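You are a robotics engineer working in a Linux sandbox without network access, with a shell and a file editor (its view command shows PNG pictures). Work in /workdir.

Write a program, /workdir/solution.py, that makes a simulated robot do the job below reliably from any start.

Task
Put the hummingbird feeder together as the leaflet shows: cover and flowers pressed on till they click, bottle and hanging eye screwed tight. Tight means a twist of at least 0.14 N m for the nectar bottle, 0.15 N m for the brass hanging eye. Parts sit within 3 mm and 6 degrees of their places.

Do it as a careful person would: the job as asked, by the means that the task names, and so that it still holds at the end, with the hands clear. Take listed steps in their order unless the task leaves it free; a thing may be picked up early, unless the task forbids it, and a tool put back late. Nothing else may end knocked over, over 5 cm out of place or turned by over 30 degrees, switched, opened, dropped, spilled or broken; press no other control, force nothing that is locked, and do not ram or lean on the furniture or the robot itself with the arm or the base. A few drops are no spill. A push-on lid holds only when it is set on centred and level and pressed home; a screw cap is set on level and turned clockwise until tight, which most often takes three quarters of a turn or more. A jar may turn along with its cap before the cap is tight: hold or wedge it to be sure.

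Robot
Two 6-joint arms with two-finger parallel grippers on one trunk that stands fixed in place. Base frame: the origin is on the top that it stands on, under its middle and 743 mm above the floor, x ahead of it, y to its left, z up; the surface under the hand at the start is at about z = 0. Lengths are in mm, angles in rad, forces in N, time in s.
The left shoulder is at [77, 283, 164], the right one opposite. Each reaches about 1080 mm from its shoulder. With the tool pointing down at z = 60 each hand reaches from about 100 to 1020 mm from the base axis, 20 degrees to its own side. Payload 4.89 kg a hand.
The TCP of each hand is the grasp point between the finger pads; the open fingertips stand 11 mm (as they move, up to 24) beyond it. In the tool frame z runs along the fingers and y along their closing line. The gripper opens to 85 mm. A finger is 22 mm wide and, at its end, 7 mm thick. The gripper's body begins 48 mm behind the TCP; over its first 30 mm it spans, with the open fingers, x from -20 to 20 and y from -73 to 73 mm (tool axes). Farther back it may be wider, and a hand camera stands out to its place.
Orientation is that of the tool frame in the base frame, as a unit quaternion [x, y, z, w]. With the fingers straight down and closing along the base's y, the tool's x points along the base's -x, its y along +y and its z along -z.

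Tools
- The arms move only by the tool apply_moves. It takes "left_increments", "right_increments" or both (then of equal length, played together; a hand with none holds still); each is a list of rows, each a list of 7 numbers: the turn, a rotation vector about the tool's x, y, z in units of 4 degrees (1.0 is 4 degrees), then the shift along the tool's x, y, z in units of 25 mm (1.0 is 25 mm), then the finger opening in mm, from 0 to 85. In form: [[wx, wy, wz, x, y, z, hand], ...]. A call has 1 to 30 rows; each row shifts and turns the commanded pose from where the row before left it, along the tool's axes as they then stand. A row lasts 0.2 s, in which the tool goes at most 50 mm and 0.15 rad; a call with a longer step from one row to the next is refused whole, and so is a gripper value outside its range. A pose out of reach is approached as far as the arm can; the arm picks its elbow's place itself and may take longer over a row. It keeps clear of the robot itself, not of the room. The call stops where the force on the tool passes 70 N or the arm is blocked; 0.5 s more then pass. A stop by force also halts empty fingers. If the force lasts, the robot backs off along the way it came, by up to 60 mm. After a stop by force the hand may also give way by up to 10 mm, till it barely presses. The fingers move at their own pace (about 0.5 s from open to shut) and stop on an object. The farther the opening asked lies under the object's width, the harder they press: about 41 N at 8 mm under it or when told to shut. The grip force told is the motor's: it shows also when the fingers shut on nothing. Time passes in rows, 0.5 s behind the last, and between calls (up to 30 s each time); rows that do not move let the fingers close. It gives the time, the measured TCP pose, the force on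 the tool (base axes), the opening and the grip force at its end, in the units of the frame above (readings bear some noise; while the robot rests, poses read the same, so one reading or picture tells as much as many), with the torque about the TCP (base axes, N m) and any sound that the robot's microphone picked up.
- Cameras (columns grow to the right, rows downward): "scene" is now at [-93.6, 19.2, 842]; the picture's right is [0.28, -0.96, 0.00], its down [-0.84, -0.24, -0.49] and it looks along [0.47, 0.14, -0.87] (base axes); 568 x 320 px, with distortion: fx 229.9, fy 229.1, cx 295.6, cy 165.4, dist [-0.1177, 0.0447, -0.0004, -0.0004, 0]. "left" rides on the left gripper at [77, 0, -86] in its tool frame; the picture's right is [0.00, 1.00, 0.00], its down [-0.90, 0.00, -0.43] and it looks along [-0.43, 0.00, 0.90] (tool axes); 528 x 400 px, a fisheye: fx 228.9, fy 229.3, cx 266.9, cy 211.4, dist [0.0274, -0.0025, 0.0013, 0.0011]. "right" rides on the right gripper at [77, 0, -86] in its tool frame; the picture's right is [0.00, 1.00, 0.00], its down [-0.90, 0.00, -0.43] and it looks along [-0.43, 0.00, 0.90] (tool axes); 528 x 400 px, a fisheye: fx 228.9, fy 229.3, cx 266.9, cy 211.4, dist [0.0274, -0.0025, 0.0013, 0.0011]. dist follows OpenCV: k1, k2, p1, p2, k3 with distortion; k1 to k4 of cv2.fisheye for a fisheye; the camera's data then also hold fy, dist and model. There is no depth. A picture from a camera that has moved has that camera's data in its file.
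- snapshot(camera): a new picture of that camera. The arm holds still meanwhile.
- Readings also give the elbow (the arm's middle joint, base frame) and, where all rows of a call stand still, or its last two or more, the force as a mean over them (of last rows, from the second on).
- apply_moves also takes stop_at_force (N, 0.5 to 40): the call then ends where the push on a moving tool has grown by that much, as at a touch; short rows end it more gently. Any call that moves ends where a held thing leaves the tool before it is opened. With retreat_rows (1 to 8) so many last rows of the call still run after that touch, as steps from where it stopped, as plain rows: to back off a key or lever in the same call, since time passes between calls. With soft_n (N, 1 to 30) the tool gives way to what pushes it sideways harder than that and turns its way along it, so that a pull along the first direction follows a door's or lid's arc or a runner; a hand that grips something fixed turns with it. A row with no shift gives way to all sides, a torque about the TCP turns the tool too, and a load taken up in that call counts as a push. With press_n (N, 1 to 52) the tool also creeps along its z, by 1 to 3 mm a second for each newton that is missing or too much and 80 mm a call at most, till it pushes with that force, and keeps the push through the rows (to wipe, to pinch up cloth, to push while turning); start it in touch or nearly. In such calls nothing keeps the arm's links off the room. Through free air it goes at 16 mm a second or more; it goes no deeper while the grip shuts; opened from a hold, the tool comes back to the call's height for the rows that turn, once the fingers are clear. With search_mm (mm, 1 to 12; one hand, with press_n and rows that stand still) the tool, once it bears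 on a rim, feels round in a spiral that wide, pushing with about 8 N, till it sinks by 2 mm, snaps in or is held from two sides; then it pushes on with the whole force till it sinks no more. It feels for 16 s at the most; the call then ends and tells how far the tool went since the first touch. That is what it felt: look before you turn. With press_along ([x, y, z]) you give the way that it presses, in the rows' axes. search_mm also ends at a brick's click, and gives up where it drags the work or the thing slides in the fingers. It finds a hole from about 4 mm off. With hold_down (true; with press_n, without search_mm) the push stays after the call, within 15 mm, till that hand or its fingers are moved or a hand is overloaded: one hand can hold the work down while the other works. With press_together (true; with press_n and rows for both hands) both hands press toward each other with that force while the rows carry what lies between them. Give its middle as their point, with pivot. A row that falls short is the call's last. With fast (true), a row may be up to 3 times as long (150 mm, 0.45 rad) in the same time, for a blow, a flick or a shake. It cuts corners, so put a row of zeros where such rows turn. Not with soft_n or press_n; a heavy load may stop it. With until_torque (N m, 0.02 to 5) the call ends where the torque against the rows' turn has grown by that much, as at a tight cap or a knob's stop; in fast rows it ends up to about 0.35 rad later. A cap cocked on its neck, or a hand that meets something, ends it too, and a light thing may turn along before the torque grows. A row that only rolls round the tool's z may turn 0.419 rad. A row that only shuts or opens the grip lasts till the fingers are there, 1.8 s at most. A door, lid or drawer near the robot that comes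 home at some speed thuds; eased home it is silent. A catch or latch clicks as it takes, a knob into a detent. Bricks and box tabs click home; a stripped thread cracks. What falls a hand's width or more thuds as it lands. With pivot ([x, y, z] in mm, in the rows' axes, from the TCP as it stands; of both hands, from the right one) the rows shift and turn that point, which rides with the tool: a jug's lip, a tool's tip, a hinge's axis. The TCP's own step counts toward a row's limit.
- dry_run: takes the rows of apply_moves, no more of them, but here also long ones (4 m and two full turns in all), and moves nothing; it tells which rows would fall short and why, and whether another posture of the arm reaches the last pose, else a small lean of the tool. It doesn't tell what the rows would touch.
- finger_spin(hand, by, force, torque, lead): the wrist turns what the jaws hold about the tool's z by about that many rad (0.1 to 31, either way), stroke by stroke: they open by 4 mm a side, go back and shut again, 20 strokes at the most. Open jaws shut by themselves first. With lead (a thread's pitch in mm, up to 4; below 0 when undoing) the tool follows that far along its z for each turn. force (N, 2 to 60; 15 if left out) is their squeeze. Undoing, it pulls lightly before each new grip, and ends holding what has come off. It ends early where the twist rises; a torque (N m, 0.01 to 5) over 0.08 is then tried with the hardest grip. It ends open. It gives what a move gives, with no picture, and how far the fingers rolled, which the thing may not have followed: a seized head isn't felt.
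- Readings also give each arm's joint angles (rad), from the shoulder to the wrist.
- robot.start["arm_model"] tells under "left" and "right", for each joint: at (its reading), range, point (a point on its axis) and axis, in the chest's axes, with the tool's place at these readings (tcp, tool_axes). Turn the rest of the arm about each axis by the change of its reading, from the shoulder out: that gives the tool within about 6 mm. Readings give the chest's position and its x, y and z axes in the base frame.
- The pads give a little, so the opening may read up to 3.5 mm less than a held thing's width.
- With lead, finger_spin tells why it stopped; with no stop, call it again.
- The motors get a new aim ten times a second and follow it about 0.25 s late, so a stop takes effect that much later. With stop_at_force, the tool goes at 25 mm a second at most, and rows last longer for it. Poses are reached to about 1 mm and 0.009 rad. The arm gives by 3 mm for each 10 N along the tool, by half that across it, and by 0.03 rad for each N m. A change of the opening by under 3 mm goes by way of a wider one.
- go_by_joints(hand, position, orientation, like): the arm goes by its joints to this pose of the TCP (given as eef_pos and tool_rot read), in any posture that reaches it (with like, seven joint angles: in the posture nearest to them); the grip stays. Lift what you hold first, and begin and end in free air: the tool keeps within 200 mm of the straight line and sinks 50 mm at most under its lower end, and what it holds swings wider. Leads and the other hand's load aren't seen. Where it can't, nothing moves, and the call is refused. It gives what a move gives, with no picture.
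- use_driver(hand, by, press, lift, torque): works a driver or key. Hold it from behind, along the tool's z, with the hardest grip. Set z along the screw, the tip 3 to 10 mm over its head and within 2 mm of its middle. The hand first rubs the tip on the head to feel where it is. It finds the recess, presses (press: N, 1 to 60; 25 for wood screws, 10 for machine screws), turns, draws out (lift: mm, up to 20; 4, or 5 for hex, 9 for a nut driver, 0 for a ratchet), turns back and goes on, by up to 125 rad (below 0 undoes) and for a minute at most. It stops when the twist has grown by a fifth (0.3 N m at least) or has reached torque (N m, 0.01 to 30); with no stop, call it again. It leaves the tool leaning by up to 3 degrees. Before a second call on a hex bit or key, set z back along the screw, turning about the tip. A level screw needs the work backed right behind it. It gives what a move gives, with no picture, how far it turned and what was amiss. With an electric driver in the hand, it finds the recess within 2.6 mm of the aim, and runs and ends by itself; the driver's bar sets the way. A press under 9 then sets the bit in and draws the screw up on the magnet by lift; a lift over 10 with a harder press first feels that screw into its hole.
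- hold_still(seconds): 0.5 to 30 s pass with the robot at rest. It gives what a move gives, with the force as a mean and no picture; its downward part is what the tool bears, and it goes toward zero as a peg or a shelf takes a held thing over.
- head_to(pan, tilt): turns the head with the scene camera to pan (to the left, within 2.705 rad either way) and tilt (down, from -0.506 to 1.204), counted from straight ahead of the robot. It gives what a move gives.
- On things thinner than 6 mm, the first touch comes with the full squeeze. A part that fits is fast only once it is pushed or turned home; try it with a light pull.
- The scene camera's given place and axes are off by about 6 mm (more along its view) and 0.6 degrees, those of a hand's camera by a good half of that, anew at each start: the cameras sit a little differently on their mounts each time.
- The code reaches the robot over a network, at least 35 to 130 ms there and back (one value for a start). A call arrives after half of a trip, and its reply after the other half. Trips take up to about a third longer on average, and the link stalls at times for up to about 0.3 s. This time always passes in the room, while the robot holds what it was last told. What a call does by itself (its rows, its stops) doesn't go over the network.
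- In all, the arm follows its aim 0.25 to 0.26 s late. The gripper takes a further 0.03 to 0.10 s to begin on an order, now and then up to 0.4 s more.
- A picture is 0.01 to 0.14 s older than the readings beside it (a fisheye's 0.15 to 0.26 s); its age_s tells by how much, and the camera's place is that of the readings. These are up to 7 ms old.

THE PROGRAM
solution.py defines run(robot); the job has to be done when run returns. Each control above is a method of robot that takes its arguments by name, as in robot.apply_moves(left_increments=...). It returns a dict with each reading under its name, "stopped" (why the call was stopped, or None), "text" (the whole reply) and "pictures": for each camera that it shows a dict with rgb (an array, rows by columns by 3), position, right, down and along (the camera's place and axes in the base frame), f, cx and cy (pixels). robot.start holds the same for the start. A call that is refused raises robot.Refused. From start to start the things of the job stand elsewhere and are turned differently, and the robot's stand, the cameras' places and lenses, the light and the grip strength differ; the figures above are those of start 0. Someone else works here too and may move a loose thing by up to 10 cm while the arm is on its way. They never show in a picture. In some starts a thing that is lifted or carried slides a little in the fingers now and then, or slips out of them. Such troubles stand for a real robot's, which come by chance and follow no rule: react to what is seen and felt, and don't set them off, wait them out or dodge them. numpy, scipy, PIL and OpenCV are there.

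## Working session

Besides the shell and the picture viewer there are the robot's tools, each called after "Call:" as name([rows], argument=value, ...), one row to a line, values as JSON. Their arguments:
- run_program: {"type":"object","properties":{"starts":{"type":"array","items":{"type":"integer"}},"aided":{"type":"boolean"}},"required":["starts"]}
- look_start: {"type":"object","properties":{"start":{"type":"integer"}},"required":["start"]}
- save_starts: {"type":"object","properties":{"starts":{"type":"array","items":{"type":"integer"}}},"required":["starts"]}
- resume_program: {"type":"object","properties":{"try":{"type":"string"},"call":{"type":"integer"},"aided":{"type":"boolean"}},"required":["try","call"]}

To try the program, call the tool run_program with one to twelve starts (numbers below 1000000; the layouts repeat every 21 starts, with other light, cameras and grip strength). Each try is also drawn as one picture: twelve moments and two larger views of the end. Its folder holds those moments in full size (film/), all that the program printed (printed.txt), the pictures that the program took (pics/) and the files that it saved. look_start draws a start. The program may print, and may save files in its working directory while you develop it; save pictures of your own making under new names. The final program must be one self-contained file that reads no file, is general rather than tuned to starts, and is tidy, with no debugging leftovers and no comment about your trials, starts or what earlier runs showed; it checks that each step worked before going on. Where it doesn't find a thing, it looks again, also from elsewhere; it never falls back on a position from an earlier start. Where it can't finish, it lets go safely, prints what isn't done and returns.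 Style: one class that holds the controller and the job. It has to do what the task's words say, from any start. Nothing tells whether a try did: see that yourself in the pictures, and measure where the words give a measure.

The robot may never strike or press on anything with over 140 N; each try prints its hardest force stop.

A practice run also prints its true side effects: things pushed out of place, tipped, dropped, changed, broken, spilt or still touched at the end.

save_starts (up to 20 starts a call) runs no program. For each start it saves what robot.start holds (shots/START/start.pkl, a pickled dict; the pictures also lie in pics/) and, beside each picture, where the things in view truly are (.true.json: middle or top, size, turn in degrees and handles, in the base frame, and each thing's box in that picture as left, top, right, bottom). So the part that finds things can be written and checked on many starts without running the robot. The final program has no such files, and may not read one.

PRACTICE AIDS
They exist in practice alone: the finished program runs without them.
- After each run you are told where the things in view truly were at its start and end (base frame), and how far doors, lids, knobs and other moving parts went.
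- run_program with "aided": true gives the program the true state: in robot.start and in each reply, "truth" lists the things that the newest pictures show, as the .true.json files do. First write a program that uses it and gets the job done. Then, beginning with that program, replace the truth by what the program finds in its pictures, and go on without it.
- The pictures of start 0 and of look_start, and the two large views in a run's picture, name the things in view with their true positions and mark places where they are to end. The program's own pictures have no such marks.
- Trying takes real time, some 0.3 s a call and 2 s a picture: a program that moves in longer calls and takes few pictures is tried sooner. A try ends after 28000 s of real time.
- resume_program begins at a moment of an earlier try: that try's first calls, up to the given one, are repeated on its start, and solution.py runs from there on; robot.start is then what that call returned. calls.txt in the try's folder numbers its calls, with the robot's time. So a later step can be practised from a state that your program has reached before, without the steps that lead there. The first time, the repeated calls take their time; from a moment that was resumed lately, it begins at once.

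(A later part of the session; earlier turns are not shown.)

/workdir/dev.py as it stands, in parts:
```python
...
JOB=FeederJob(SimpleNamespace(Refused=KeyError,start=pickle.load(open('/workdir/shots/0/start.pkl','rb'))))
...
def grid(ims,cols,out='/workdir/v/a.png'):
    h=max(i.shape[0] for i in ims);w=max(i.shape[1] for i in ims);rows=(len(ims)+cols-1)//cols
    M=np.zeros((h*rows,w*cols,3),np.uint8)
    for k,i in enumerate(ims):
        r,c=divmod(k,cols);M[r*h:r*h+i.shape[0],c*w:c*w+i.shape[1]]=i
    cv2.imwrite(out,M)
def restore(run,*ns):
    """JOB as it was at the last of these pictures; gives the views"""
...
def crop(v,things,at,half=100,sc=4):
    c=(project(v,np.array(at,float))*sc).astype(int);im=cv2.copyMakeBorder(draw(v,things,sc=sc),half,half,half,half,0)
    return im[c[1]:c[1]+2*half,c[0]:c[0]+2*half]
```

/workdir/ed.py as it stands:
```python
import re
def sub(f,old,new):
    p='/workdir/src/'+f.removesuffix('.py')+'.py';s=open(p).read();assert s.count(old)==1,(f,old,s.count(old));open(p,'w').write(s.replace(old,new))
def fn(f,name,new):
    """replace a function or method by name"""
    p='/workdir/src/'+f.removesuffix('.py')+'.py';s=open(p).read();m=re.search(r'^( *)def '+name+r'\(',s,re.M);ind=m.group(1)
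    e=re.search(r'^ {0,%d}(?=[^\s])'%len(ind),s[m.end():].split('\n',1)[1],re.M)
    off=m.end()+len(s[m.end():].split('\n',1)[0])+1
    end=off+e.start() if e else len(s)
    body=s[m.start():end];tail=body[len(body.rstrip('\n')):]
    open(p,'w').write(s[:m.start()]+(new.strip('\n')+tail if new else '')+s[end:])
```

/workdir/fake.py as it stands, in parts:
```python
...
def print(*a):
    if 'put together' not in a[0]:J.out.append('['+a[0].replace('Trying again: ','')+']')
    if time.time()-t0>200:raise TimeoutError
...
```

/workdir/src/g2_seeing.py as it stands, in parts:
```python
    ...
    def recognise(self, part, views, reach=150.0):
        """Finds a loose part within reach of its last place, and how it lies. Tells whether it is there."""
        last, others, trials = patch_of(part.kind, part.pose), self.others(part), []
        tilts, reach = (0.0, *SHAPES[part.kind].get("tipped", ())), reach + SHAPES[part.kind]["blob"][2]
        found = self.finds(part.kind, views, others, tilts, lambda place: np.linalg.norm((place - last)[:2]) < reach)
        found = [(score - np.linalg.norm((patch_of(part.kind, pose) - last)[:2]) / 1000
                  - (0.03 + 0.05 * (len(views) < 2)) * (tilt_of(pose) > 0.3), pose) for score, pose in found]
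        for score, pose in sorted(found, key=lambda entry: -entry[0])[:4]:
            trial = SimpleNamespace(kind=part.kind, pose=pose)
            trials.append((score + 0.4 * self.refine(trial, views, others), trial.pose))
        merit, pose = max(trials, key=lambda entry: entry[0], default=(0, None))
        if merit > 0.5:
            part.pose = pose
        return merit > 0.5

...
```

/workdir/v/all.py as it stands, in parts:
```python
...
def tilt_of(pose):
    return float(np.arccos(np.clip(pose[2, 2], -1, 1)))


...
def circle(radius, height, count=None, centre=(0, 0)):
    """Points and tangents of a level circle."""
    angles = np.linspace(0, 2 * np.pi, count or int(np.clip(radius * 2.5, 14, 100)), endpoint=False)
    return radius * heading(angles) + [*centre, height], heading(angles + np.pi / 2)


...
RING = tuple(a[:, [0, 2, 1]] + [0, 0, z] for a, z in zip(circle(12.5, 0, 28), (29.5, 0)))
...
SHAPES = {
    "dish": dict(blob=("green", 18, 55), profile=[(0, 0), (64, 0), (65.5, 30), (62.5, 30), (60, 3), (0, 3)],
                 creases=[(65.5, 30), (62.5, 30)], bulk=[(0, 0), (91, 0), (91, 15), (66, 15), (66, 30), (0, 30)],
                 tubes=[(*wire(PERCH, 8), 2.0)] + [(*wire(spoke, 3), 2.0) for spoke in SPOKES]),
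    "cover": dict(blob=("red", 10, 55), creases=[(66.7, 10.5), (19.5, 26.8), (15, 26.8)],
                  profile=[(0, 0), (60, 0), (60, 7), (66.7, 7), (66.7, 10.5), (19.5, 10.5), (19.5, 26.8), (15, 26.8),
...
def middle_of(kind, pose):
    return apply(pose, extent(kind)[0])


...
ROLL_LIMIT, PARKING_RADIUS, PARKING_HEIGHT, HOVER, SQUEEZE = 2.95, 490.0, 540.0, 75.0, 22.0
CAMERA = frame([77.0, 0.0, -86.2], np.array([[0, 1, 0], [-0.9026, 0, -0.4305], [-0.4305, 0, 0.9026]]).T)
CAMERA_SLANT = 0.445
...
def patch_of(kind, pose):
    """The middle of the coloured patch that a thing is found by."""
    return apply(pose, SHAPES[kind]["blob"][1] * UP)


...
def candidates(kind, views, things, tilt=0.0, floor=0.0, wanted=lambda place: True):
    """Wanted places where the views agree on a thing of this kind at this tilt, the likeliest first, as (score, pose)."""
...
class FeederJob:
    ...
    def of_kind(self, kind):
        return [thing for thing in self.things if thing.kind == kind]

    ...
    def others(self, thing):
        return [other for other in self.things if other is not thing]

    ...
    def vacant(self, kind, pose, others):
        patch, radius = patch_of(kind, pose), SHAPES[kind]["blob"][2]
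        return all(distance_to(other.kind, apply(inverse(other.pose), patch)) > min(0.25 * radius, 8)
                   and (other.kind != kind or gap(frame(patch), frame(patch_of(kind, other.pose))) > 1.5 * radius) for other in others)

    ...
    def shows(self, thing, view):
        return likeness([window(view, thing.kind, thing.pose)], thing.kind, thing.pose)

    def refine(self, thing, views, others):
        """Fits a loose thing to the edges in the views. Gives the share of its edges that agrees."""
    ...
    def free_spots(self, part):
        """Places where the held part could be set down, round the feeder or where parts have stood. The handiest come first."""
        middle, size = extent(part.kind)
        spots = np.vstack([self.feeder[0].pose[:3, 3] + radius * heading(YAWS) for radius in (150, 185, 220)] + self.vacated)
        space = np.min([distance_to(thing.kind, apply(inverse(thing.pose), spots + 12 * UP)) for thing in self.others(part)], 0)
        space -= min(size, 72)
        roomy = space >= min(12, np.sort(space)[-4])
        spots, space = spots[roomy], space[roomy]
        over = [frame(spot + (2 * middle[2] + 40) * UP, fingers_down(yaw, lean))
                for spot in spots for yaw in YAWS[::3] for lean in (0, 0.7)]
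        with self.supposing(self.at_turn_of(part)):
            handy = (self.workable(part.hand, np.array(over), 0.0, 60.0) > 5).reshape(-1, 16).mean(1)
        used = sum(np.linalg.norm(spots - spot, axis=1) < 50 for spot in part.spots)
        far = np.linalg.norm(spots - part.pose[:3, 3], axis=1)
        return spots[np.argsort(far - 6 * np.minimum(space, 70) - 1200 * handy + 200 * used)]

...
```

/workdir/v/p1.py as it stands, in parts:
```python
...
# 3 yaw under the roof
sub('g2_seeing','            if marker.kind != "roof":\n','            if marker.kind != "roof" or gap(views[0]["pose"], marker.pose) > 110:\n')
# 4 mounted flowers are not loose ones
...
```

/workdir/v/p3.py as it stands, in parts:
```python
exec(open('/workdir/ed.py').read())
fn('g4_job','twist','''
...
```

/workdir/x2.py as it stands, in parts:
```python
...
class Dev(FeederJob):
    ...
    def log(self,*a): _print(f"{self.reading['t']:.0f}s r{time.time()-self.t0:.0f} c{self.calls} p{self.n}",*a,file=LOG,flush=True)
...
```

View /workdir/runs/045_start10/film.png

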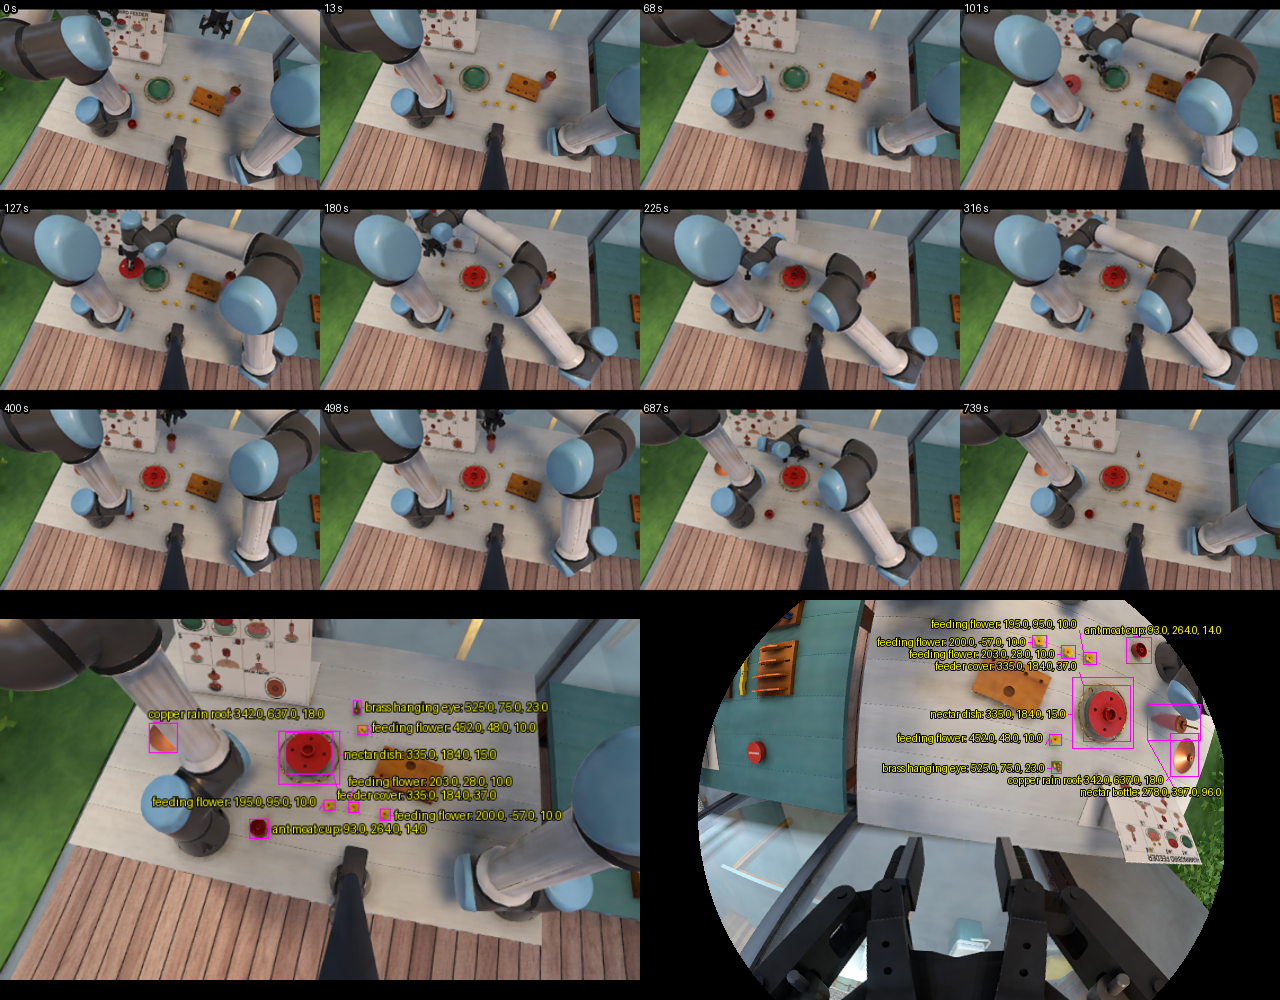

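```bash
cd /workdir && cat src/e_vision.py | sed -n 1,200p; for s in 0 8 12; do grep -B4 "no longer" runs/045_start$s/log.txt | grep "False" | cut -c1-130; done
```

```text
# ---------------------------------------------------------------- finding things by colour

# Hue from, hue to (degrees), least and most saturation, with the table taken as white.
COLOURS = {"red": (-16, 11, 0.42, 2), "copper": (11, 25, 0.42, 2), "wood": (21, 35, 0.45, 2), "yellow": (35, 62, 0.4, 2),
           "brass": (34, 62, 0.36, 2), "green": (85, 190, 0.16, 2), "pink": (-70, 9, 0.14, 0.68), "ink": (-20, 30, 0.3, 2)}
# Spots (across, up) on the leaflet's face: the green dish, the big round roof, other drawings; blank paper.
SPOTS = [(-155, 185), (103, 40), (-52, 198), (52, 183), (-153, 128), (-52, 118), (-100, 52), (-100, 25), (-52, 91)]
BLANKS = [(155, 120), (0, 40), (-165, 40), (48, 35), (160, 40), (-103, 122), (0, 120), (105, 110), (112, 195), (-50, 45)]
SIGHT_STEPS = np.concatenate([np.geomspace(2, 60, 16), np.arange(75, 300, 15), np.arange(300, 800, 40)])


def develop(view):
    """Adds hue, saturation and value against the table's white, brightness against the table nearby, and edge tones."""
    pixels = view["rgb"][::4, ::4][view["table"]] + 1.0
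    plain = pixels[np.log(pixels).std(1) < 0.2]
    plain = plain[plain.mean(1) > 0.6 * np.percentile(plain.mean(1), 80)] if len(plain) > 50 else np.full((1, 3), 160.0)
    balanced = cv2.GaussianBlur(view["rgb"], (0, 0), 0.6) / np.median(plain, 0).astype(np.float32)
    _, saturation, value = view["hsv"] = cv2.split(cv2.cvtColor(balanced, cv2.COLOR_RGB2HSV))
    grey = (saturation < 0.3) * view["free"] + 1e-4
    nearby = cv2.GaussianBlur(value * grey, (0, 0), 7) / cv2.GaussianBlur(grey, (0, 0), 7)
    view["bright"] = np.clip((value / (nearby + 1e-3) - 0.7) / 0.25, 0, 1)
    view["tones"] = balanced @ np.array([[0.17, 0.17, 0.17], [1, -1, 0], [0.5, 0.5, -1]], np.float32).T
    return view


def evidence(view, colour):
    """How much each pixel looks like this colour, from 0 to 1."""
    if colour not in view:
        (hue, saturation, value), (first, last, least, most) = view["hsv"], COLOURS[colour]
        inside = (last - first) / 2 - abs(wrap(hue - (first + last) / 2, 360))
        steps = [inside / 6, (saturation - least) / (0.6 * least), (most - saturation) / 0.15, (value - 0.14) / 0.08]
        shade = {"yellow": 0.7 + 0.3 * view["bright"], "brass": 1 - 0.45 * view["bright"]}.get(colour, 1)
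        view[colour] = (np.clip(np.min(steps, axis=0) + 0.5, 0, 1) * shade * view["free"]).astype(np.float32)
    return view[colour]


def hidden(points, camera, things, slack=-0.7):
    """Which points lie behind one of these things, as seen from the camera."""
    span = camera - points
    reach = np.minimum(SIGHT_STEPS / np.linalg.norm(span, axis=-1, keepdims=True), 0.9)
    ray = points[..., None, :] + reach[..., None] * span[..., None, :]
    blocked = np.zeros(points.shape[:-1], bool)
    for thing in things:
        local = apply(inverse(thing.pose), ray)
        blocked |= (distance_to(thing.kind, local, False) < slack).any(-1)
        if thing.kind == "roof":
            low, high = local[..., 0, :], apply(inverse(thing.pose), camera)
            crossing = low + (high - low) * (low[..., 2:] / (low[..., 2:] - high[2] + 1e-9))
            blocked |= (low[..., 2] < -1) & (high[2] > 0) & (np.linalg.norm(crossing, axis=-1) < 73)
    return blocked


def in_sight(view, points, things=()):
    camera, pixels = view["pose"][:3, 3], project(view, points)
    framed = ((pixels > 3) & (pixels < np.array(view["free"].shape[::-1]) - 4)).all(-1)
    framed &= unit(points - camera) @ view["pose"][:3, 2] > (0.43 if view["hand"] else 0.5)
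    framed &= sample(view["depth"], pixels) > np.linalg.norm(points - camera, axis=-1)
    return framed & ~behind_fingers(view, points) & ~hidden(points, camera, things)


def window(view, kind, pose):
    """The colours round a thing's place in a picture, enlarged or shrunk to a handy size."""
    middle, radius = middle_of(kind, pose), extent(kind)[1]
    if tilt_of(pose) > 0.3:
        middle = patch_of(kind, pose)
    distance = np.linalg.norm(middle - view["pose"][:3, 3])
    zoom = 20 / (view["focal"][0] * radius / distance)
    corner = project(view, middle) - 40 / zoom
    pixels = np.stack(np.meshgrid(np.arange(80), np.arange(80)), -1) / zoom + corner
    free = uncovered(view, pixels, distance)
    colours = {colour: free * sample(evidence(view, colour), pixels) for colour in dict(solids(kind))}
    return dict(view=view, corner=corner, zoom=zoom, colours=colours, any=np.max(list(colours.values()), axis=0),
                free=free, weight=min(1.0, 12 * radius / distance))


def likeness(windows, kind, pose, doubt=0.0):
    """Overlap of a thing's outline with its colours, averaged over the views in which it shows."""
    total, weights, clouds = 0.0, doubt + 1e-6, solids(kind)
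    points = apply(pose, np.vstack([cloud for _, cloud in clouds]))
    for part in windows:
        pixels = np.round((project(part["view"], points) - part["corner"]) * part["zoom"] * 16).astype(np.int32)
        mask, first, colours = np.zeros((80, 80), np.uint8), 0, list(part["colours"])
        for colour, cloud in clouds:
            cv2.fillConvexPoly(mask, cv2.convexHull(pixels[first:first + len(cloud)]), 1 + colours.index(colour), shift=4)
            first += len(cloud)
        around = (cv2.dilate(mask, np.ones((9, 9), np.uint8)) > 0) & (mask == 0)
        area = part["free"][mask > 0].sum()
        inside = sum(part["colours"][colour][mask == 1 + number].sum() for number, colour in enumerate(colours))
        weight = part["weight"] * area / max(np.count_nonzero(mask), 1)
        total += weight * (inside / (area + 1e-6) - part["any"][around].sum() / (part["free"][around].sum() + 1))
        weights += weight
    return total / weights


def climb(score, start, steps, halvings=3):
    """Pattern search for a peak of the score. Gives its height and its place."""
    place, steps = np.array(start, float), np.diag(steps)
    best = score(place)
    for _ in range(halvings + 1):
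        for _ in range(6):
            before = best
            for step in steps:
                for trial in (place + step, place - step):
                    value = score(trial)
                    if value > best:
                        best, place = value, trial
                        break
            if best == before:
                break
        steps = steps / 2
    return best, place


def blobs(view, colour, height, smallest, largest):
    """Places at this height of the patches of a colour whose thickness is right, as radii in mm."""
    depth = cv2.GaussianBlur(cv2.distanceTransform((evidence(view, colour) > 0.3).astype(np.uint8), cv2.DIST_L2, 3), (0, 0), 0.8)
    rows, columns = np.nonzero((depth >= cv2.dilate(depth, np.ones((7, 7), np.uint8))) & (depth > 0.55))
    points = at_height(view, np.column_stack([columns, rows]), height)
    radius = depth[rows, columns] * np.linalg.norm(points - view["pose"][:3, 3], axis=1) / view["focal"][0]
    return points[(radius > smallest) & (radius < largest) & (np.hypot(points[:, 0] - 200, points[:, 1] - 100) < 720)]


def patch_of(kind, pose):
    """The middle of the coloured patch that a thing is found by."""
    return apply(pose, SHAPES[kind]["blob"][1] * UP)


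def resting(kind, place, tilt, bearing, floor=0.0):
    """Pose of a thing that rests on the floor with its patch over this place and its axis tipped towards a bearing."""
    axes = turn(UP * bearing) @ turn([0, tilt, 0]) @ turn(UP * np.pi / 2)
    lowest = min((cloud @ axes[2]).min() for _, cloud in solids(kind))
    return frame([*(place[:2] - axes[:2, 2] * SHAPES[kind]["blob"][1]), floor - lowest], axes)


def candidates(kind, views, things, tilt=0.0, floor=0.0, wanted=lambda place: True):
    """Wanted places where the views agree on a thing of this kind at this tilt, the likeliest first, as (score, pose)."""
    colour, _, radius = SHAPES[kind]["blob"]
    height, seeds = patch_of(kind, resting(kind, UP, tilt, 0.0, floor))[2], []
    for seed in np.vstack([blobs(view, colour, height, 0.25 * radius, 1.7 * radius) for view in views]):
        if all(np.linalg.norm(seed - other) > 0.6 * radius for other in seeds) and wanted(seed):
            seeds.append(seed)
    sideways = 0 < tilt < 3
    bearings = np.arange(8) * np.pi / (4 if sideways else 8) if sideways or kind in ("block", "eye") else [0.0]
    sights = np.array([in_sight(view, np.reshape(seeds, (-1, 3)), things) for view in views]).T if seeds else []
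    starts = []
    for seed, sight in zip(seeds, sights):
        windows = [window(view, kind, resting(kind, seed, tilt, 0.0, floor)) for view, shows in zip(views, sight) if shows]
        doubt = 0.5 * np.mean([part["weight"] for part in windows] or [1]) * (len(views) > 2)
        scores = [likeness(windows, kind, resting(kind, seed, tilt, bearing, floor), doubt) for bearing in bearings]
        starts += [(scores[k], windows, doubt, [*seed[:2], bearings[k]]) for k in np.argsort(scores)[::-1][:1 + 3 * sideways]]
    found, free = [], 2 + (len(bearings) > 1)
    for _, windows, doubt, start in sorted(starts, key=lambda start: -start[0])[:4 if radius > 30 else 10]:
        def pose_at(place):
            return resting(kind, place, tilt, [*place, 0.0][2], floor)
        score, place = climb(lambda place: likeness(windows, kind, pose_at(place), doubt), start[:free],
                             [0.3 * radius, 0.3 * radius, 0.3][:free])
        found.append((score, pose_at(place)))
    kept = []
    for score, pose in sorted(found, key=lambda entry: -entry[0]):
        if all(np.linalg.norm(patch_of(kind, pose) - patch_of(kind, other)) > 1.5 * radius for _, other in kept):
            kept.append((score, pose))
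    return kept


def find_leaflet(views, in_front):
    """The share of the leaflet's drawings that agrees with the views, and its pose, which leaves these points in front."""
    flat = np.array(SPOTS + BLANKS, float)
    face = np.column_stack([flat[:, 0], LEAFLET_SLOPE * flat[:, 1] - LEAFLET[1], flat[:, 1]])
    maps = [{colour: cv2.GaussianBlur(evidence(view, colour), (0, 0), 1.5) for colour in ("ink", "green")} for view in views]

    def score(places):
        places = np.reshape(places, (-1, 3))
        across, back = heading(places[:, 2])[:, None], heading(places[:, 2] + np.pi / 2)[:, None]
        points = (places * [1, 1, 0])[:, None] + face[:, :1] * across + face[:, 1:2] * back + face[:, 2:] * UP
        total, seen = np.zeros((2,) + points.shape[:2])
        for view, colours in zip(views, maps):
            pixels = project(view, points)
            facing = unit(view["pose"][:3, 3] - points[:, 1]) * (LEAFLET_SLOPE * UP - back[:, 0])
            shows = uncovered(view, pixels, np.linalg.norm(points - view["pose"][:3, 3], axis=-1))
            shows *= facing.sum(1, keepdims=True) > 0.25
            value = sample(colours["ink"], pixels)
            value[:, 0] = sample(colours["green"], pixels[:, :1])[:, 0]
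            total, seen = total + shows * value, seen + shows
        share = total / (seen + 0.3)
        behind = (((in_front - places[:, None]) * back).sum(-1) > -40).any(1)
        return share[:, :len(SPOTS)].mean(1) - 1.5 * share[:, len(SPOTS):].mean(1) - behind

    disc = face[1]
    anchors = np.vstack([blobs(view, "ink", disc[2], 10, 40) for view in views] + [np.zeros((1, 3))])
    yaws = np.arange(72) * np.pi / 36
    offsets = disc[0] * heading(yaws) + disc[1] * heading(yaws + np.pi / 2)
    places = ((anchors[:, None] - offsets) * [1, 1, 0] + yaws[:, None] * UP).reshape(-1, 3)
    best, place = max((climb(lambda place: score(place)[0], start, [6, 6, 0.04], 2)
                       for start in places[np.argsort(-score(places))[:3]]), key=lambda entry: entry[0])
    return best, frame([*place[:2], 0], turn(UP * place[2]))
207s r300 c87 p24  rec eye 3 False (328.3 341.4 13.6) tilt105 moved0.0 err(-0.6 -0.5 -0.1) t104 dyaw-2
464s r572 c197 p48  rec eye 3 False (344.3 304.2 13.6) tilt105 moved0.0 err(-1.1 -0.9 -0.1) t104 dyaw-4
239s r330 c92 p26  rec eye 3 False (240.7 252.7 13.6) tilt105 moved0.0 err(0.1 -1.4 -0.1) t104 dyaw5
293s r384 c117 p33  rec eye 2 False (505.2 161.8 13.6) tilt105 moved0.0 err(0.4 -1.3 -0.1) t104 dyaw-1
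301s r394 c120 p34  rec eye 3 False (505.2 161.8 13.6) tilt105 moved0.0 err(0.4 -1.3 -0.1) t104 dyaw-1
315s r414 c126 p37  rec eye 3 False (506.3 169.9 0.0) tilt0 moved0.0 err(-3.7 -14.1 14.3) t104 dyaw-35
```

```bash
cd /workdir && cat > t43.py <<'E'
exec(open('dev.py').read())
ims=[]
for run,ns in [('045_start2',(109,110,111)),('045_start2',(112,113,114)),('045_start0',(22,23,24)),('045_start8',(24,25,26)),('045_start12',(32,33))]:
    V=restore(run,*ns);part=JOB.of_kind('eye')[0];others=JOB.others(part)
    print(run,'shows',[round(JOB.shows(part,v),2) for v in V])
    last=patch_of('eye',part.pose)
    for tilt in (0,1.83):
        c=candidates('eye',V,others,tilt,0.,lambda p:np.linalg.norm((p-last)[:2])<40)
        for s,p in c[:2]:
            t=SimpleNamespace(kind='eye',pose=p);print('  ',tilt,round(s,2),patch_of('eye',p)-last,round(JOB.refine(t,V,others),2),JOB.vacant('eye',p,others))
    for v in V:ims.append(crop(v,[('eye',part.pose)],last,110,3))
grid(ims,6)
E
python3 t43.py
```

```text
045_start2 shows [np.float64(0.36), np.float64(0.46), np.float64(0.46)]
   0 0.29 [ 0.17 -1.11 -1.02] 0.2 True
   0 0.26 [ 24.27 -16.96  -1.02] 0.2 True
   1.83 0.31 [ 13.62 -16.02  -0.  ] 0.32 True
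   1.83 0.28 [ 4.19 -3.94 -0.  ] 0.26 True
045_start2 shows [np.float64(0.37), np.float64(0.37), np.float64(0.45)]
   0 0.26 [ 25.06 -16.34  -1.02] 0.14 True
   0 0.23 [ 2.95  0.91 -1.02] 0.16 True
   1.83 0.31 [ 24.93 -17.05  -0.  ] 0.19 True
   1.83 0.31 [-0.14 -0.05 -0.  ] 0.45 True
045_start0 shows [np.float64(0.51), np.float64(0.47), np.float64(0.58)]
   0 0.32 [-0.61  0.95 -1.02] 0.26 True
   0 0.18 [18.63 -6.57 -1.02] 0.28 True
   1.83 0.29 [ 2.08  1.47 -0.  ] 0.21 True
   1.83 0.24 [15.17 -9.15 -0.  ] 0.26 True
045_start8 shows [np.float64(0.55), np.float64(0.47), np.float64(0.45)]
   0 0.31 [ 1.32  1.01 -1.02] 0.26 True
   0 0.18 [-20.29   0.78  -1.02] 0.28 True
   1.83 0.28 [-1.65  1.71 -0.  ] 0.25 True
045_start12 shows [np.float64(0.6), np.float64(0.62)]
   0 0.39 [ 0.26 -1.45 -1.02] 0.2 True
   0 0.19 [ 3.85 20.06 -1.02] 0.28 True
   1.83 0.41 [1.9  0.02 0.  ] 0.22 True
   1.83 0.2 [12.27 14.87  0.  ] 0.15 True
```

View /workdir/v/a.png

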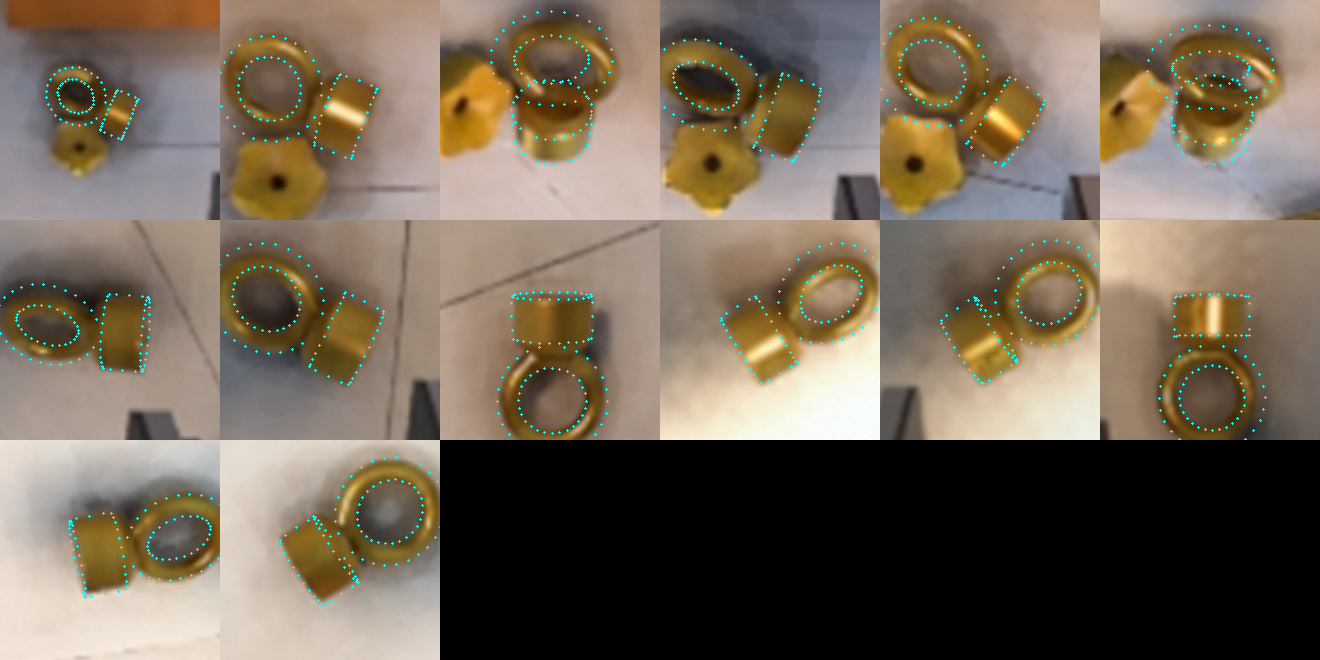

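```bash
cd /workdir && cat src/f_edges.py | head -88; cat > t44.py <<'E'
exec(open('dev.py').read())
import re
sets=[]
for run in ['045_start0','045_start8','045_start12','045_start10','045_start14','045_start6']:
    L=[l for l in open(glob.glob(f'runs/{run}')[0]+'/log.txt') if 'rec eye' in l]
    for key in ('3 True.*tilt105','2 True.*tilt0 '):
        for l in [l for l in L if re.search(key,l)][:2]:
            n=int(re.search(r' p(\d+)',l).group(1));k=int(key[0])
            V=restore(run,*range(n-k+1,n+1));part=JOB.of_kind('eye')[0];sets.append((k,V,part.pose,JOB.others(part),list(JOB.things)))
print(len(sets))
def test(R,r,zc):
    ring=tuple(a[:, [0, 2, 1]] + [0, 0, z] for a, z in zip(circle(R, 0, 28), (zc, 0)))
    SHAPES['eye']['tubes']=[(*ring,r)];out={2:[],3:[]}
    for k,V,pose,others,things in sets:
        JOB.things=things;t=SimpleNamespace(kind='eye',pose=pose.copy());out[k].append(JOB.refine(t,[dict(v) for v in V],others))
    return np.mean(out[2]),np.mean(out[3])
for p in [(12.5,3,29.5),(12,3,29.5),(12,2.5,29.5),(12,2.7,29.5),(11.6,2.8,29.5),(12,2.7,28.8),(12,2.7,30.2),(12.4,2.6,29.5),(11.7,2.5,29)]:print(p,np.round(test(*p),3),flush=True)
E
python3 t44.py
```

```text
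# ---------------------------------------------------------------- measuring things by their edges

def nearest_edges(view, pixels, normals, reach):
    """For each pixel, how far along its normal the likeliest edge lies, and how clear that edge is (0 to 1)."""
    offsets = np.arange(-reach - 1.5, reach + 1.6, 0.5)
    tones = sample(view["tones"], pixels[:, None] + offsets[:, None] * normals[:, None])
    change, offsets = np.linalg.norm(tones[:, 4:] - tones[:, :-4], axis=-1), offsets[2:-2]
    before, here, after = change[:, :-2], change[:, 1:-1], change[:, 2:]
    merit = np.sqrt(here) * ((here >= before) & (here > after)) * np.exp(-(offsets[1:-1] / reach) ** 2)
    pick = np.arange(len(pixels)), merit.argmax(1)
    fraction = 0.25 * (after - before)[pick] / np.maximum((2 * here - before - after)[pick], 1e-6)
    return offsets[1:-1][pick[1]] + np.clip(fraction, -0.3, 0.3), np.clip(here[pick] / 0.12, 0, 1) ** 2 * (merit[pick] > 0)


def pixel_rates(view, points, normals, pivot):
    """How fast points move along their normals in the picture, for each shift along and turn about the pivot's axes."""
    axes = pivot[:3, :3].T
    moves = np.concatenate([np.broadcast_to(axes, (len(points), 3, 3)), np.cross(axes, (points - pivot[:3, 3])[:, None])], 1)
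    return ((project(view, points[:, None] + 1e-4 * moves) - project(view, points)[:, None]) * normals[:, None]).sum(-1) * 1e4


def fit_edges(views, groups, scene, camera_spread=None, reaches=(5, 3, 2, 1.5)):
    """Moves groups of things until their edges lie on those in the views. Gives the share of edges that agrees.

    A group is (things, pivot, spread): it moves as one, by shifts along and turns about the pivot's axes that are
    about as large as the six spreads. With camera_spread the views' one camera is corrected too.
    """
    spread = np.concatenate([group[2] for group in groups] + [camera_spread or np.zeros(6)]) + 1e-6
    moved, sights, agreement = np.zeros(len(spread)), [], 0.0
    for view, (number, (members, pivot, _)) in itertools.product(views, enumerate(groups)):
        for thing in members:
            points, tangents = edges_of(thing.kind, apply(inverse(thing.pose), view["pose"][:3, 3]))
            shows = in_sight(view, apply(thing.pose, points), [thing] + [other for other in scene if other is not thing])
            if shows.sum() > 4:
                sights.append((view, number, pivot, thing, points[shows], tangents[shows]))
    for reach in reaches if sights else ():
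        rates, misses, weights = [], [], []
        for view, number, pivot, thing, local, tangents in sights:
            points = apply(thing.pose, local)
            pixels = project(view, points)
            normals = unit(project(view, apply(thing.pose, local + 0.1 * tangents)) - pixels)[:, ::-1] * [1, -1]
            rate = np.zeros((len(points), len(spread)))
            rate[:, 6 * number:6 * number + 6] = pixel_rates(view, points, normals, pivot)
            rate[:, -6:] = -pixel_rates(view, points, normals, view["pose"])
            for series, value in zip((rates, misses, weights), (rate, *nearest_edges(view, pixels, normals, reach))):
                series.append(value)
        rates, misses, weights = np.vstack(rates) * spread, np.concatenate(misses), np.concatenate(weights)
        step = np.zeros(len(spread))
        for scale in np.array([0.7, 0.4, 0.3, 0.3]) * reach:
            trusted = rates.T * weights / (1 + ((misses - rates @ step) / scale) ** 2) ** 2
            step = np.linalg.solve(trusted @ rates + np.eye(len(spread)), trusted @ misses - moved)
        moved += step
        agreement = np.mean((weights > 0.1) & (abs(misses - rates @ step) < 0.8))
        steps = (step * spread).reshape(-1, 6)
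        for (members, pivot, _), motion in zip(groups, steps):
            for thing in members:
                thing.pose = pivot @ nudge(motion) @ inverse(pivot) @ thing.pose
        for view in views:
            view["pose"] = view["pose"] @ nudge(steps[-1])
    return agreement


def spin_into_place(views, things):
    """Turns things about the first one's axis until their spokes, holes and flowers lie on edges in the views."""
    centre, curves = frame(things[0].pose[:3, 3]), []
    for thing in things:
        shape = SHAPES[thing.kind]
        marks = [(points + side * radius * np.cross(tangents, UP), tangents)
                 for points, tangents, radius in shape.get("tubes", [])[1:] for side in (-1, 1)]
        marks += [circle(13.3, 20.5, 20), circle(2.4, 15.5, 12)] if thing.kind == "flower" else shape.get("lines", [])
        curves += [apply(inverse(centre) @ thing.pose, [points, points + 0.1 * tangents]) for points, tangents in marks]
    spins = np.arange(-120, 120) * np.pi / 120
    points, ahead = np.einsum("sij,cpj->cspi", turn(spins[:, None] * UP), np.concatenate(curves, 1)) + centre[:3, 3]
    clarity = np.zeros(len(spins))
    for view in views:
        pixels = project(view, points)
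        normals = 1.2 * unit(project(view, ahead) - pixels)[..., ::-1] * [1, -1]
        change = np.linalg.norm(sample(view["tones"], pixels + normals) - sample(view["tones"], pixels - normals), axis=-1)
        clarity += (np.minimum(change, 0.2) * sample(view["free"], pixels + normals) * sample(view["free"], pixels - normals)).sum(1)
    best = spins[np.argmax(clarity)]
    best = max(wrap(best + YAWS[::6]), key=lambda spin: np.interp(spin, spins, clarity) * (1 - 0.1 * abs(spin)))
    for thing in things:
        thing.pose = centre @ frame(axes=turn(UP * best)) @ inverse(centre) @ thing.pose
24
(12.5, 3, 29.5) [0.59 0.48]
(12, 3, 29.5) [0.62 0.51]
(12, 2.5, 29.5) [0.66 0.58]
(12, 2.7, 29.5) [0.66 0.57]
(11.6, 2.8, 29.5) [0.66 0.55]
(12, 2.7, 28.8) [0.67 0.59]
(12, 2.7, 30.2) [0.63 0.49]
(12.4, 2.6, 29.5) [0.64 0.52]
(11.7, 2.5, 29) [0.68 0.63]
```

```bash
cd /workdir && sed -i 's/^for p in \[.*\]:print/for p in [(11.7,2.7,29),(11.5,2.7,28.5),(11.7,2.5,28.5),(11.5,2.5,29),(11.3,2.6,28.5),(11.7,2.7,28.3),(11.7,2.3,29),(11.5,2.5,28)]:print/' t44.py && python3 t44.py; grep -n "29\.5\|12\.5\|15\.5\|3\.0" src/*.py | cut -c1-160
```

```text
24
(11.7, 2.7, 29) [0.67 0.6 ]
(11.5, 2.7, 28.5) [0.66 0.58]
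(11.7, 2.5, 28.5) [0.67 0.62]
(11.5, 2.5, 29) [0.68 0.61]
(11.3, 2.6, 28.5) [0.64 0.58]
(11.7, 2.7, 28.3) [0.67 0.59]
(11.7, 2.3, 29) [0.66 0.64]
(11.5, 2.5, 28) [0.64 0.58]
src/b_parts.py:26:RING = tuple(a[:, [0, 2, 1]] + [0, 0, z] for a, z in zip(circle(12.5, 0, 28), (29.5, 0)))
src/b_parts.py:38:    "flower": dict(blob=("yellow", 14, 12), creases=[(4, 0), (13.3, 20.5)], lines=[circle(2.4, 15.5, 30)],
src/b_parts.py:39:                   profile=[(0, 0), (4, 0), (4, 9), (11.3, 9), (13, 13), (13.3, 20.5), (2.4, 15.5), (0, 15.5)],
src/b_parts.py:46:                 profile=[(0, 18), (12, 18), (70, 0), (70.6, 0), (70.6, 1), (12.5, 21.2), (12.2, 34.4), (0, 34.4)]),
src/b_parts.py:50:    "eye": dict(blob=("brass", 10, 10), creases=[(10.8, 0), (11, 11.3)], tubes=[(*RING, 3.0)],
src/b_parts.py:52:                bulk=[(0, 0), (11, 0), (15.5, 24), (15.5, 35), (7, 45), (0, 45)], tipped=(1.83,)),
src/b_parts.py:62:         "roof": [(28.5, 5.5, 26)], "cup": [(22, 11, 48), (20, 8, 47)], "eye": [(29.5, 11.5, 6), (4.5, 5, 22)]}
src/b_parts.py:68:PITCH, TIGHT = {"bottle": 3.0, "eye": 1.0}, 0.2
src/b_parts.py:110:        beads = RING[0][::2, None] + 3.0 * np.vstack([np.eye(3), -np.eye(3)])
src/b_parts.py:146:            curves.append(wire([r0 * outward + z0 * UP, r1 * outward + z1 * UP], 3.0))
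src/d_arm.py:18:    return float(np.sqrt(57.5 ** 2 - (opening / 2 - 5.7) ** 2) - 33.0)
src/f_edges.py:72:        marks += [circle(13.3, 20.5, 20), circle(2.4, 15.5, 12)] if thing.kind == "flower" else shape.get("lines", [])
src/g3_handling.py:227:        room = np.min([self.workable(hand, each, 3.0, part.opening) for each in (near, above, tools @ frame(-HOVER * UP))], 0)
src/g3_handling.py:230:            room = np.minimum(room, np.max([self.workable(each, shifted(steep, 6 * UP), 3.0, 42.0) for each in HANDS], 0))
src/g3_handling.py:271:                if self.move(hand, poses[k], 8.0, stop_at_force=3.0):
src/g3_handling.py:290:        if self.move(hand, shifted(pose, -14 * UP), 0.8, stop_at_force=3.0):
src/g3_handling.py:291:            self.move(hand, shifted(self.tool(hand), pull), 3.0, stop_at_force=10.0)
src/g4_job.py:189:        for spots in [between] + [apply(thing.pose, [15.5 * UP]) for thing in self.feeder if thing.kind == "flower"]:
src/g4_job.py:248:        leeway = 2.0 if not self.clicked(part) else 5.0 if part.pose[2, 3] < FITS[kind][3] + 2.5 else 3.0
src/g4_job.py:267:            self.lower(shifted(self.held.pose, -(self.held.pose[2, 3] + 20) * UP), 3.0, 4.0)
```

```bash
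cd /workdir && cat > /tmp/p6.py <<'E'
exec(open('/workdir/ed.py').read())
sub('b_parts','zip(circle(12.5, 0, 28), (29.5, 0))','zip(circle(11.7, 0, 28), (29.0, 0))')
sub('b_parts','tubes=[(*RING, 3.0)]','tubes=[(*RING, 2.5)]')
sub('b_parts','RING[0][::2, None] + 3.0 *','RING[0][::2, None] + 2.7 *')
sub('g2_seeing','''        found = [(score - np.linalg.norm((patch_of''','''        again = min(self.shows(part, view) for view in views) * (len(views) > 1)
        found += [(0.85 * again, part.pose)] * bool(again > 0.35)
        found = [(score - np.linalg.norm((patch_of''')
sub('g3_handling','''        space -= min(size, 72)
''','''        for shoulder in self.shoulder.values() if part.kind == "bottle" else ():
            space = np.minimum(space, np.linalg.norm((spots - shoulder)[:, :2], axis=1) - SHOULDER_SWEEP + 45)
        space -= min(size, 72)
''')
sub('d_arm','''CAMERA = frame''','''SHOULDER_SWEEP = 215.0  # how far the shoulder's housing swings out from the arm's base
CAMERA = frame''')
E
python3 /tmp/p6.py; cat > t45.py <<'E'
exec(open('dev.py').read())
for run,ns in [('045_start2',(109,110,111)),('045_start2',(112,113,114)),('045_start0',(22,23,24)),('045_start8',(24,25,26)),('045_start12',(32,33)),('045_start12',(32,33,34)),('045_start12',(35,36,37))]:
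    V=restore(run,*ns);part=JOB.of_kind('eye')[0]
    r=JOB.recognise(part,V,30);T=[t for t in V[-1]['truth'] if t['kind']=='eye'][0]
    print(run,r,np.degrees(tilt_of(part.pose)),middle_of('eye',part.pose)-T['centre'],[round(JOB.shows(part,v),2) for v in V])
E
python3 t45.py; grep -n "def recognise" -A18 src/g2_seeing.py
```

```text
045_start2 False 104.85127650866512 [2.52 0.94 0.06] [np.float64(0.39), np.float64(0.46), np.float64(0.48)]
045_start2 False 104.85127650872928 [2.82 1.91 0.06] [np.float64(0.39), np.float64(0.36), np.float64(0.45)]
045_start0 True 104.85127650668198 [-1.13 -0.24  0.06] [np.float64(0.55), np.float64(0.51), np.float64(0.61)]
045_start8 True 104.85127650940252 [0.96 0.01 0.  ] [np.float64(0.59), np.float64(0.53), np.float64(0.54)]
045_start12 True 104.8512765076156 [-0.38 -1.48  0.06] [np.float64(0.6), np.float64(0.6)]
045_start12 True 104.85127650823581 [-0.48 -1.61  0.06] [np.float64(0.59), np.float64(0.6), np.float64(0.59)]
045_start12 False 0.0 [ -3.73 -14.06  13.55] [np.float64(0.39), np.float64(0.46), np.float64(0.47)]
119:    def recognise(self, part, views, reach=150.0):
120-        """Finds a loose part within reach of its last place, and how it lies. Tells whether it is there."""
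121-        last, others, trials = patch_of(part.kind, part.pose), self.others(part), []
122-        tilts, reach = (0.0, *SHAPES[part.kind].get("tipped", ())), reach + SHAPES[part.kind]["blob"][2]
123-        found = self.finds(part.kind, views, others, tilts, lambda place: np.linalg.norm((place - last)[:2]) < reach)
124-        again = min(self.shows(part, view) for view in views) * (len(views) > 1)
125-        found += [(0.85 * again, part.pose)] * bool(again > 0.35)
126-        found = [(score - np.linalg.norm((patch_of(part.kind, pose) - last)[:2]) / 1000
127-                  - (0.03 + 0.05 * (len(views) < 2)) * (tilt_of(pose) > 0.3), pose) for score, pose in found]
128-        for score, pose in sorted(found, key=lambda entry: -entry[0])[:4]:
129-            trial = SimpleNamespace(kind=part.kind, pose=pose)
130-            trials.append((score + 0.4 * self.refine(trial, views, others), trial.pose))
131-        merit, pose = max(trials, key=lambda entry: entry[0], default=(0, None))
132-        if merit > 0.5:
133-            part.pose = pose
134-        return merit > 0.5
135-
136-    def fit_feeder(self, views):
137-        """Measures where the feeder stands, also if it was moved. Tells whether it was seen."""
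```

```bash
cd /workdir && cat > /tmp/p7.py <<'E'
exec(open('/workdir/ed.py').read())
sub('g2_seeing','''        again = min(self.shows(part, view) for view in views) * (len(views) > 1)
        found += [(0.85 * again, part.pose)] * bool(again > 0.35)
''','''        still = [self.shows(part, view) for view in views]
        if len(views) > 1 and min(still) > 0.33:
            found.append((0.85 * np.mean(still), part.pose))
''')
E
python3 /tmp/p7.py; cat > t46.py <<'E'
exec(open('dev.py').read())
import re
res={}
for d in sorted(glob.glob('runs/043_start[23]')+glob.glob('runs/045*')):
    for l in open(d+'/log.txt'):
        m=re.search(r' p(\d+) +rec (eye|bottle) 1 (\w+) .*err\((.*?)\) t(\d+)',l)
        if not m or int(m.group(5))<75:continue
        k=m.group(2)
        if k=='eye' and hash(l[:4])%1:continue
        V=restore(d,int(m.group(1)));part=JOB.of_kind(k)[0];T=[t for t in V[-1]['truth'] if t['kind']==k]
        if not T or np.linalg.norm(T[0]['centre'][:2]-patch_of(k,part.pose)[:2])>130:continue
        t0=time.time();r=JOB.recognise(part,V,130);e=np.linalg.norm((middle_of(k,part.pose)-T[0]['centre']))
        res.setdefault(k,[]).append('F' if not r else 'W' if tilt_of(part.pose)<1 else f'{e:.0f}');res.setdefault(k+'t',[]).append(time.time()-t0)
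for k in('eye','bottle'):print(k,' '.join(res[k]),np.mean(res[k+'t']))
E
python3 t46.py; python3 - <<'E'
exec(open('/workdir/ed.py').read())
sub('e_vision','bearings = np.arange(8) * np.pi / (4 if sideways else 8) if sideways or kind in ("block", "eye") else [0.0]','bearings = np.arange(16 if sideways else 8 if kind in ("block", "eye") else 1) * np.pi / 8')
E
python3 t46.py
```

```text
eye 1 F W 2 2 2 2 W 2 1 2 1 1 1 1 1 2 16 1 1 1 2 1 W 1 3 3 W 1 1 1 1 W W 3 1 1 0 1 1 1 29 W F W 0 1 1 2 1 1 0 2 1 1 1 1 1 0.6307610355574509
bottle F F F F F F F F 1 F 13 F F 9 F F 15 F F 9 F 9 F F 3 F 2 F 10 F 2 F 2 F 2 9 10 6 5 9 F F 2 F F 1 F F 9 F F 0 F F 0 F 14 10 F 12 F 2 F F 0 F F 9 F 6 F 13 F F F F F 2 F 10 0.12808113992214204
eye 1 2 2 1 2 2 2 2 2 1 2 1 1 1 1 1 2 1 1 1 1 2 1 0 1 3 3 W 1 1 1 W W 2 3 1 1 0 1 1 1 29 W 0 1 0 2 2 3 1 1 0 1 1 1 1 1 1 0.5908859474905606
bottle F F F F F F F F 1 F 13 F F 9 F F 8 F F 10 F 9 F F 5 F 2 F 10 F 2 F 2 F 2 9 10 6 5 9 F F 2 F F 1 F F 9 F F 0 F F 0 F 14 12 F 12 F 2 F F 9 F F 9 F 2 F 13 F F F F F 2 F 10 0.11530652046203613
```

```bash
cd /workdir && cat > t47.py <<'E'
exec(open('dev.py').read())
import re
ims=[];k='bottle';n=0
for d in sorted(glob.glob('runs/043_start[23]')+glob.glob('runs/045*')):
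    for l in open(d+'/log.txt'):
        m=re.search(r' p(\d+) +rec (bottle) 1 (\w+) .*err\((.*?)\) t(\d+)',l)
        if not m or int(m.group(5))<75:continue
        V=restore(d,int(m.group(1)));part=JOB.of_kind(k)[0];T=[t for t in V[-1]['truth'] if t['kind']==k]
        if not T:continue
        r=JOB.recognise(part,V,400);n+=1
        if r:continue
        c=candidates(k,V,JOB.others(part),np.pi/2,0.,lambda p:np.linalg.norm(p[:2]-T[0]['centre'][:2])<70)
        print(d[5:],m.group(1),[(round(s,2),round(np.linalg.norm(middle_of(k,p)-T[0]['centre']))) for s,p in c[:2]],end='; ')
        if n%2==0 and len(ims)<24:ims.append(crop(V[0],[(k,p) for s,p in c[:1]],T[0]['centre'],105,1))
print(n);grid(ims,6)
E
python3 t47.py | sed 's/np.float64//g'
```

```text
043_start2 27 []; 043_start2 28 []; 043_start2 33 []; 043_start2 34 []; 043_start2 35 []; 043_start2 46 []; 043_start2 47 []; 043_start2 52 []; 043_start2 57 []; 043_start2 58 []; 043_start2 63 []; 043_start2 64 []; 043_start2 70 []; 043_start2 71 []; 043_start2 75 []; 043_start2 80 []; 043_start2 81 []; 043_start2 85 []; 043_start2 90 []; 043_start2 95 []; 043_start2 100 []; 043_start2 105 []; 043_start2 130 []; 043_start2 131 []; 043_start2 136 []; 043_start2 137 []; 043_start2 142 []; 043_start2 143 []; 043_start2 148 []; 043_start2 149 []; 043_start2 154 []; 043_start2 155 []; 043_start3 30 []; 043_start3 32 [((0.63), 16)]; 043_start3 43 []; 043_start3 48 []; 045_start12 54 []; 045_start12 55 []; 045_start12 56 []; 045_start12 67 []; 045_start14 48 []; 045_start14 49 []; 045_start2 45 []; 045_start2 46 []; 045_start2 47 []; 045_start2 58 []; 045_start2 59 []; 045_start2 67 []; 045_start2 68 []; 045_start2 73 []; 045_start3 43 []; 045_start3 44 []; 045_start3 45 []; 045_start3 56 []; 045_start6 36 []; 045_start6 37 [];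 045_start6 38 []; 045_start6 49 []; 045_start6 50 []; 045_start6 51 []; 045_start6 62 []; 045_start6 63 []; 045_start8 51 []; 045_start8 52 []; 045_start8 57 []; 103
```

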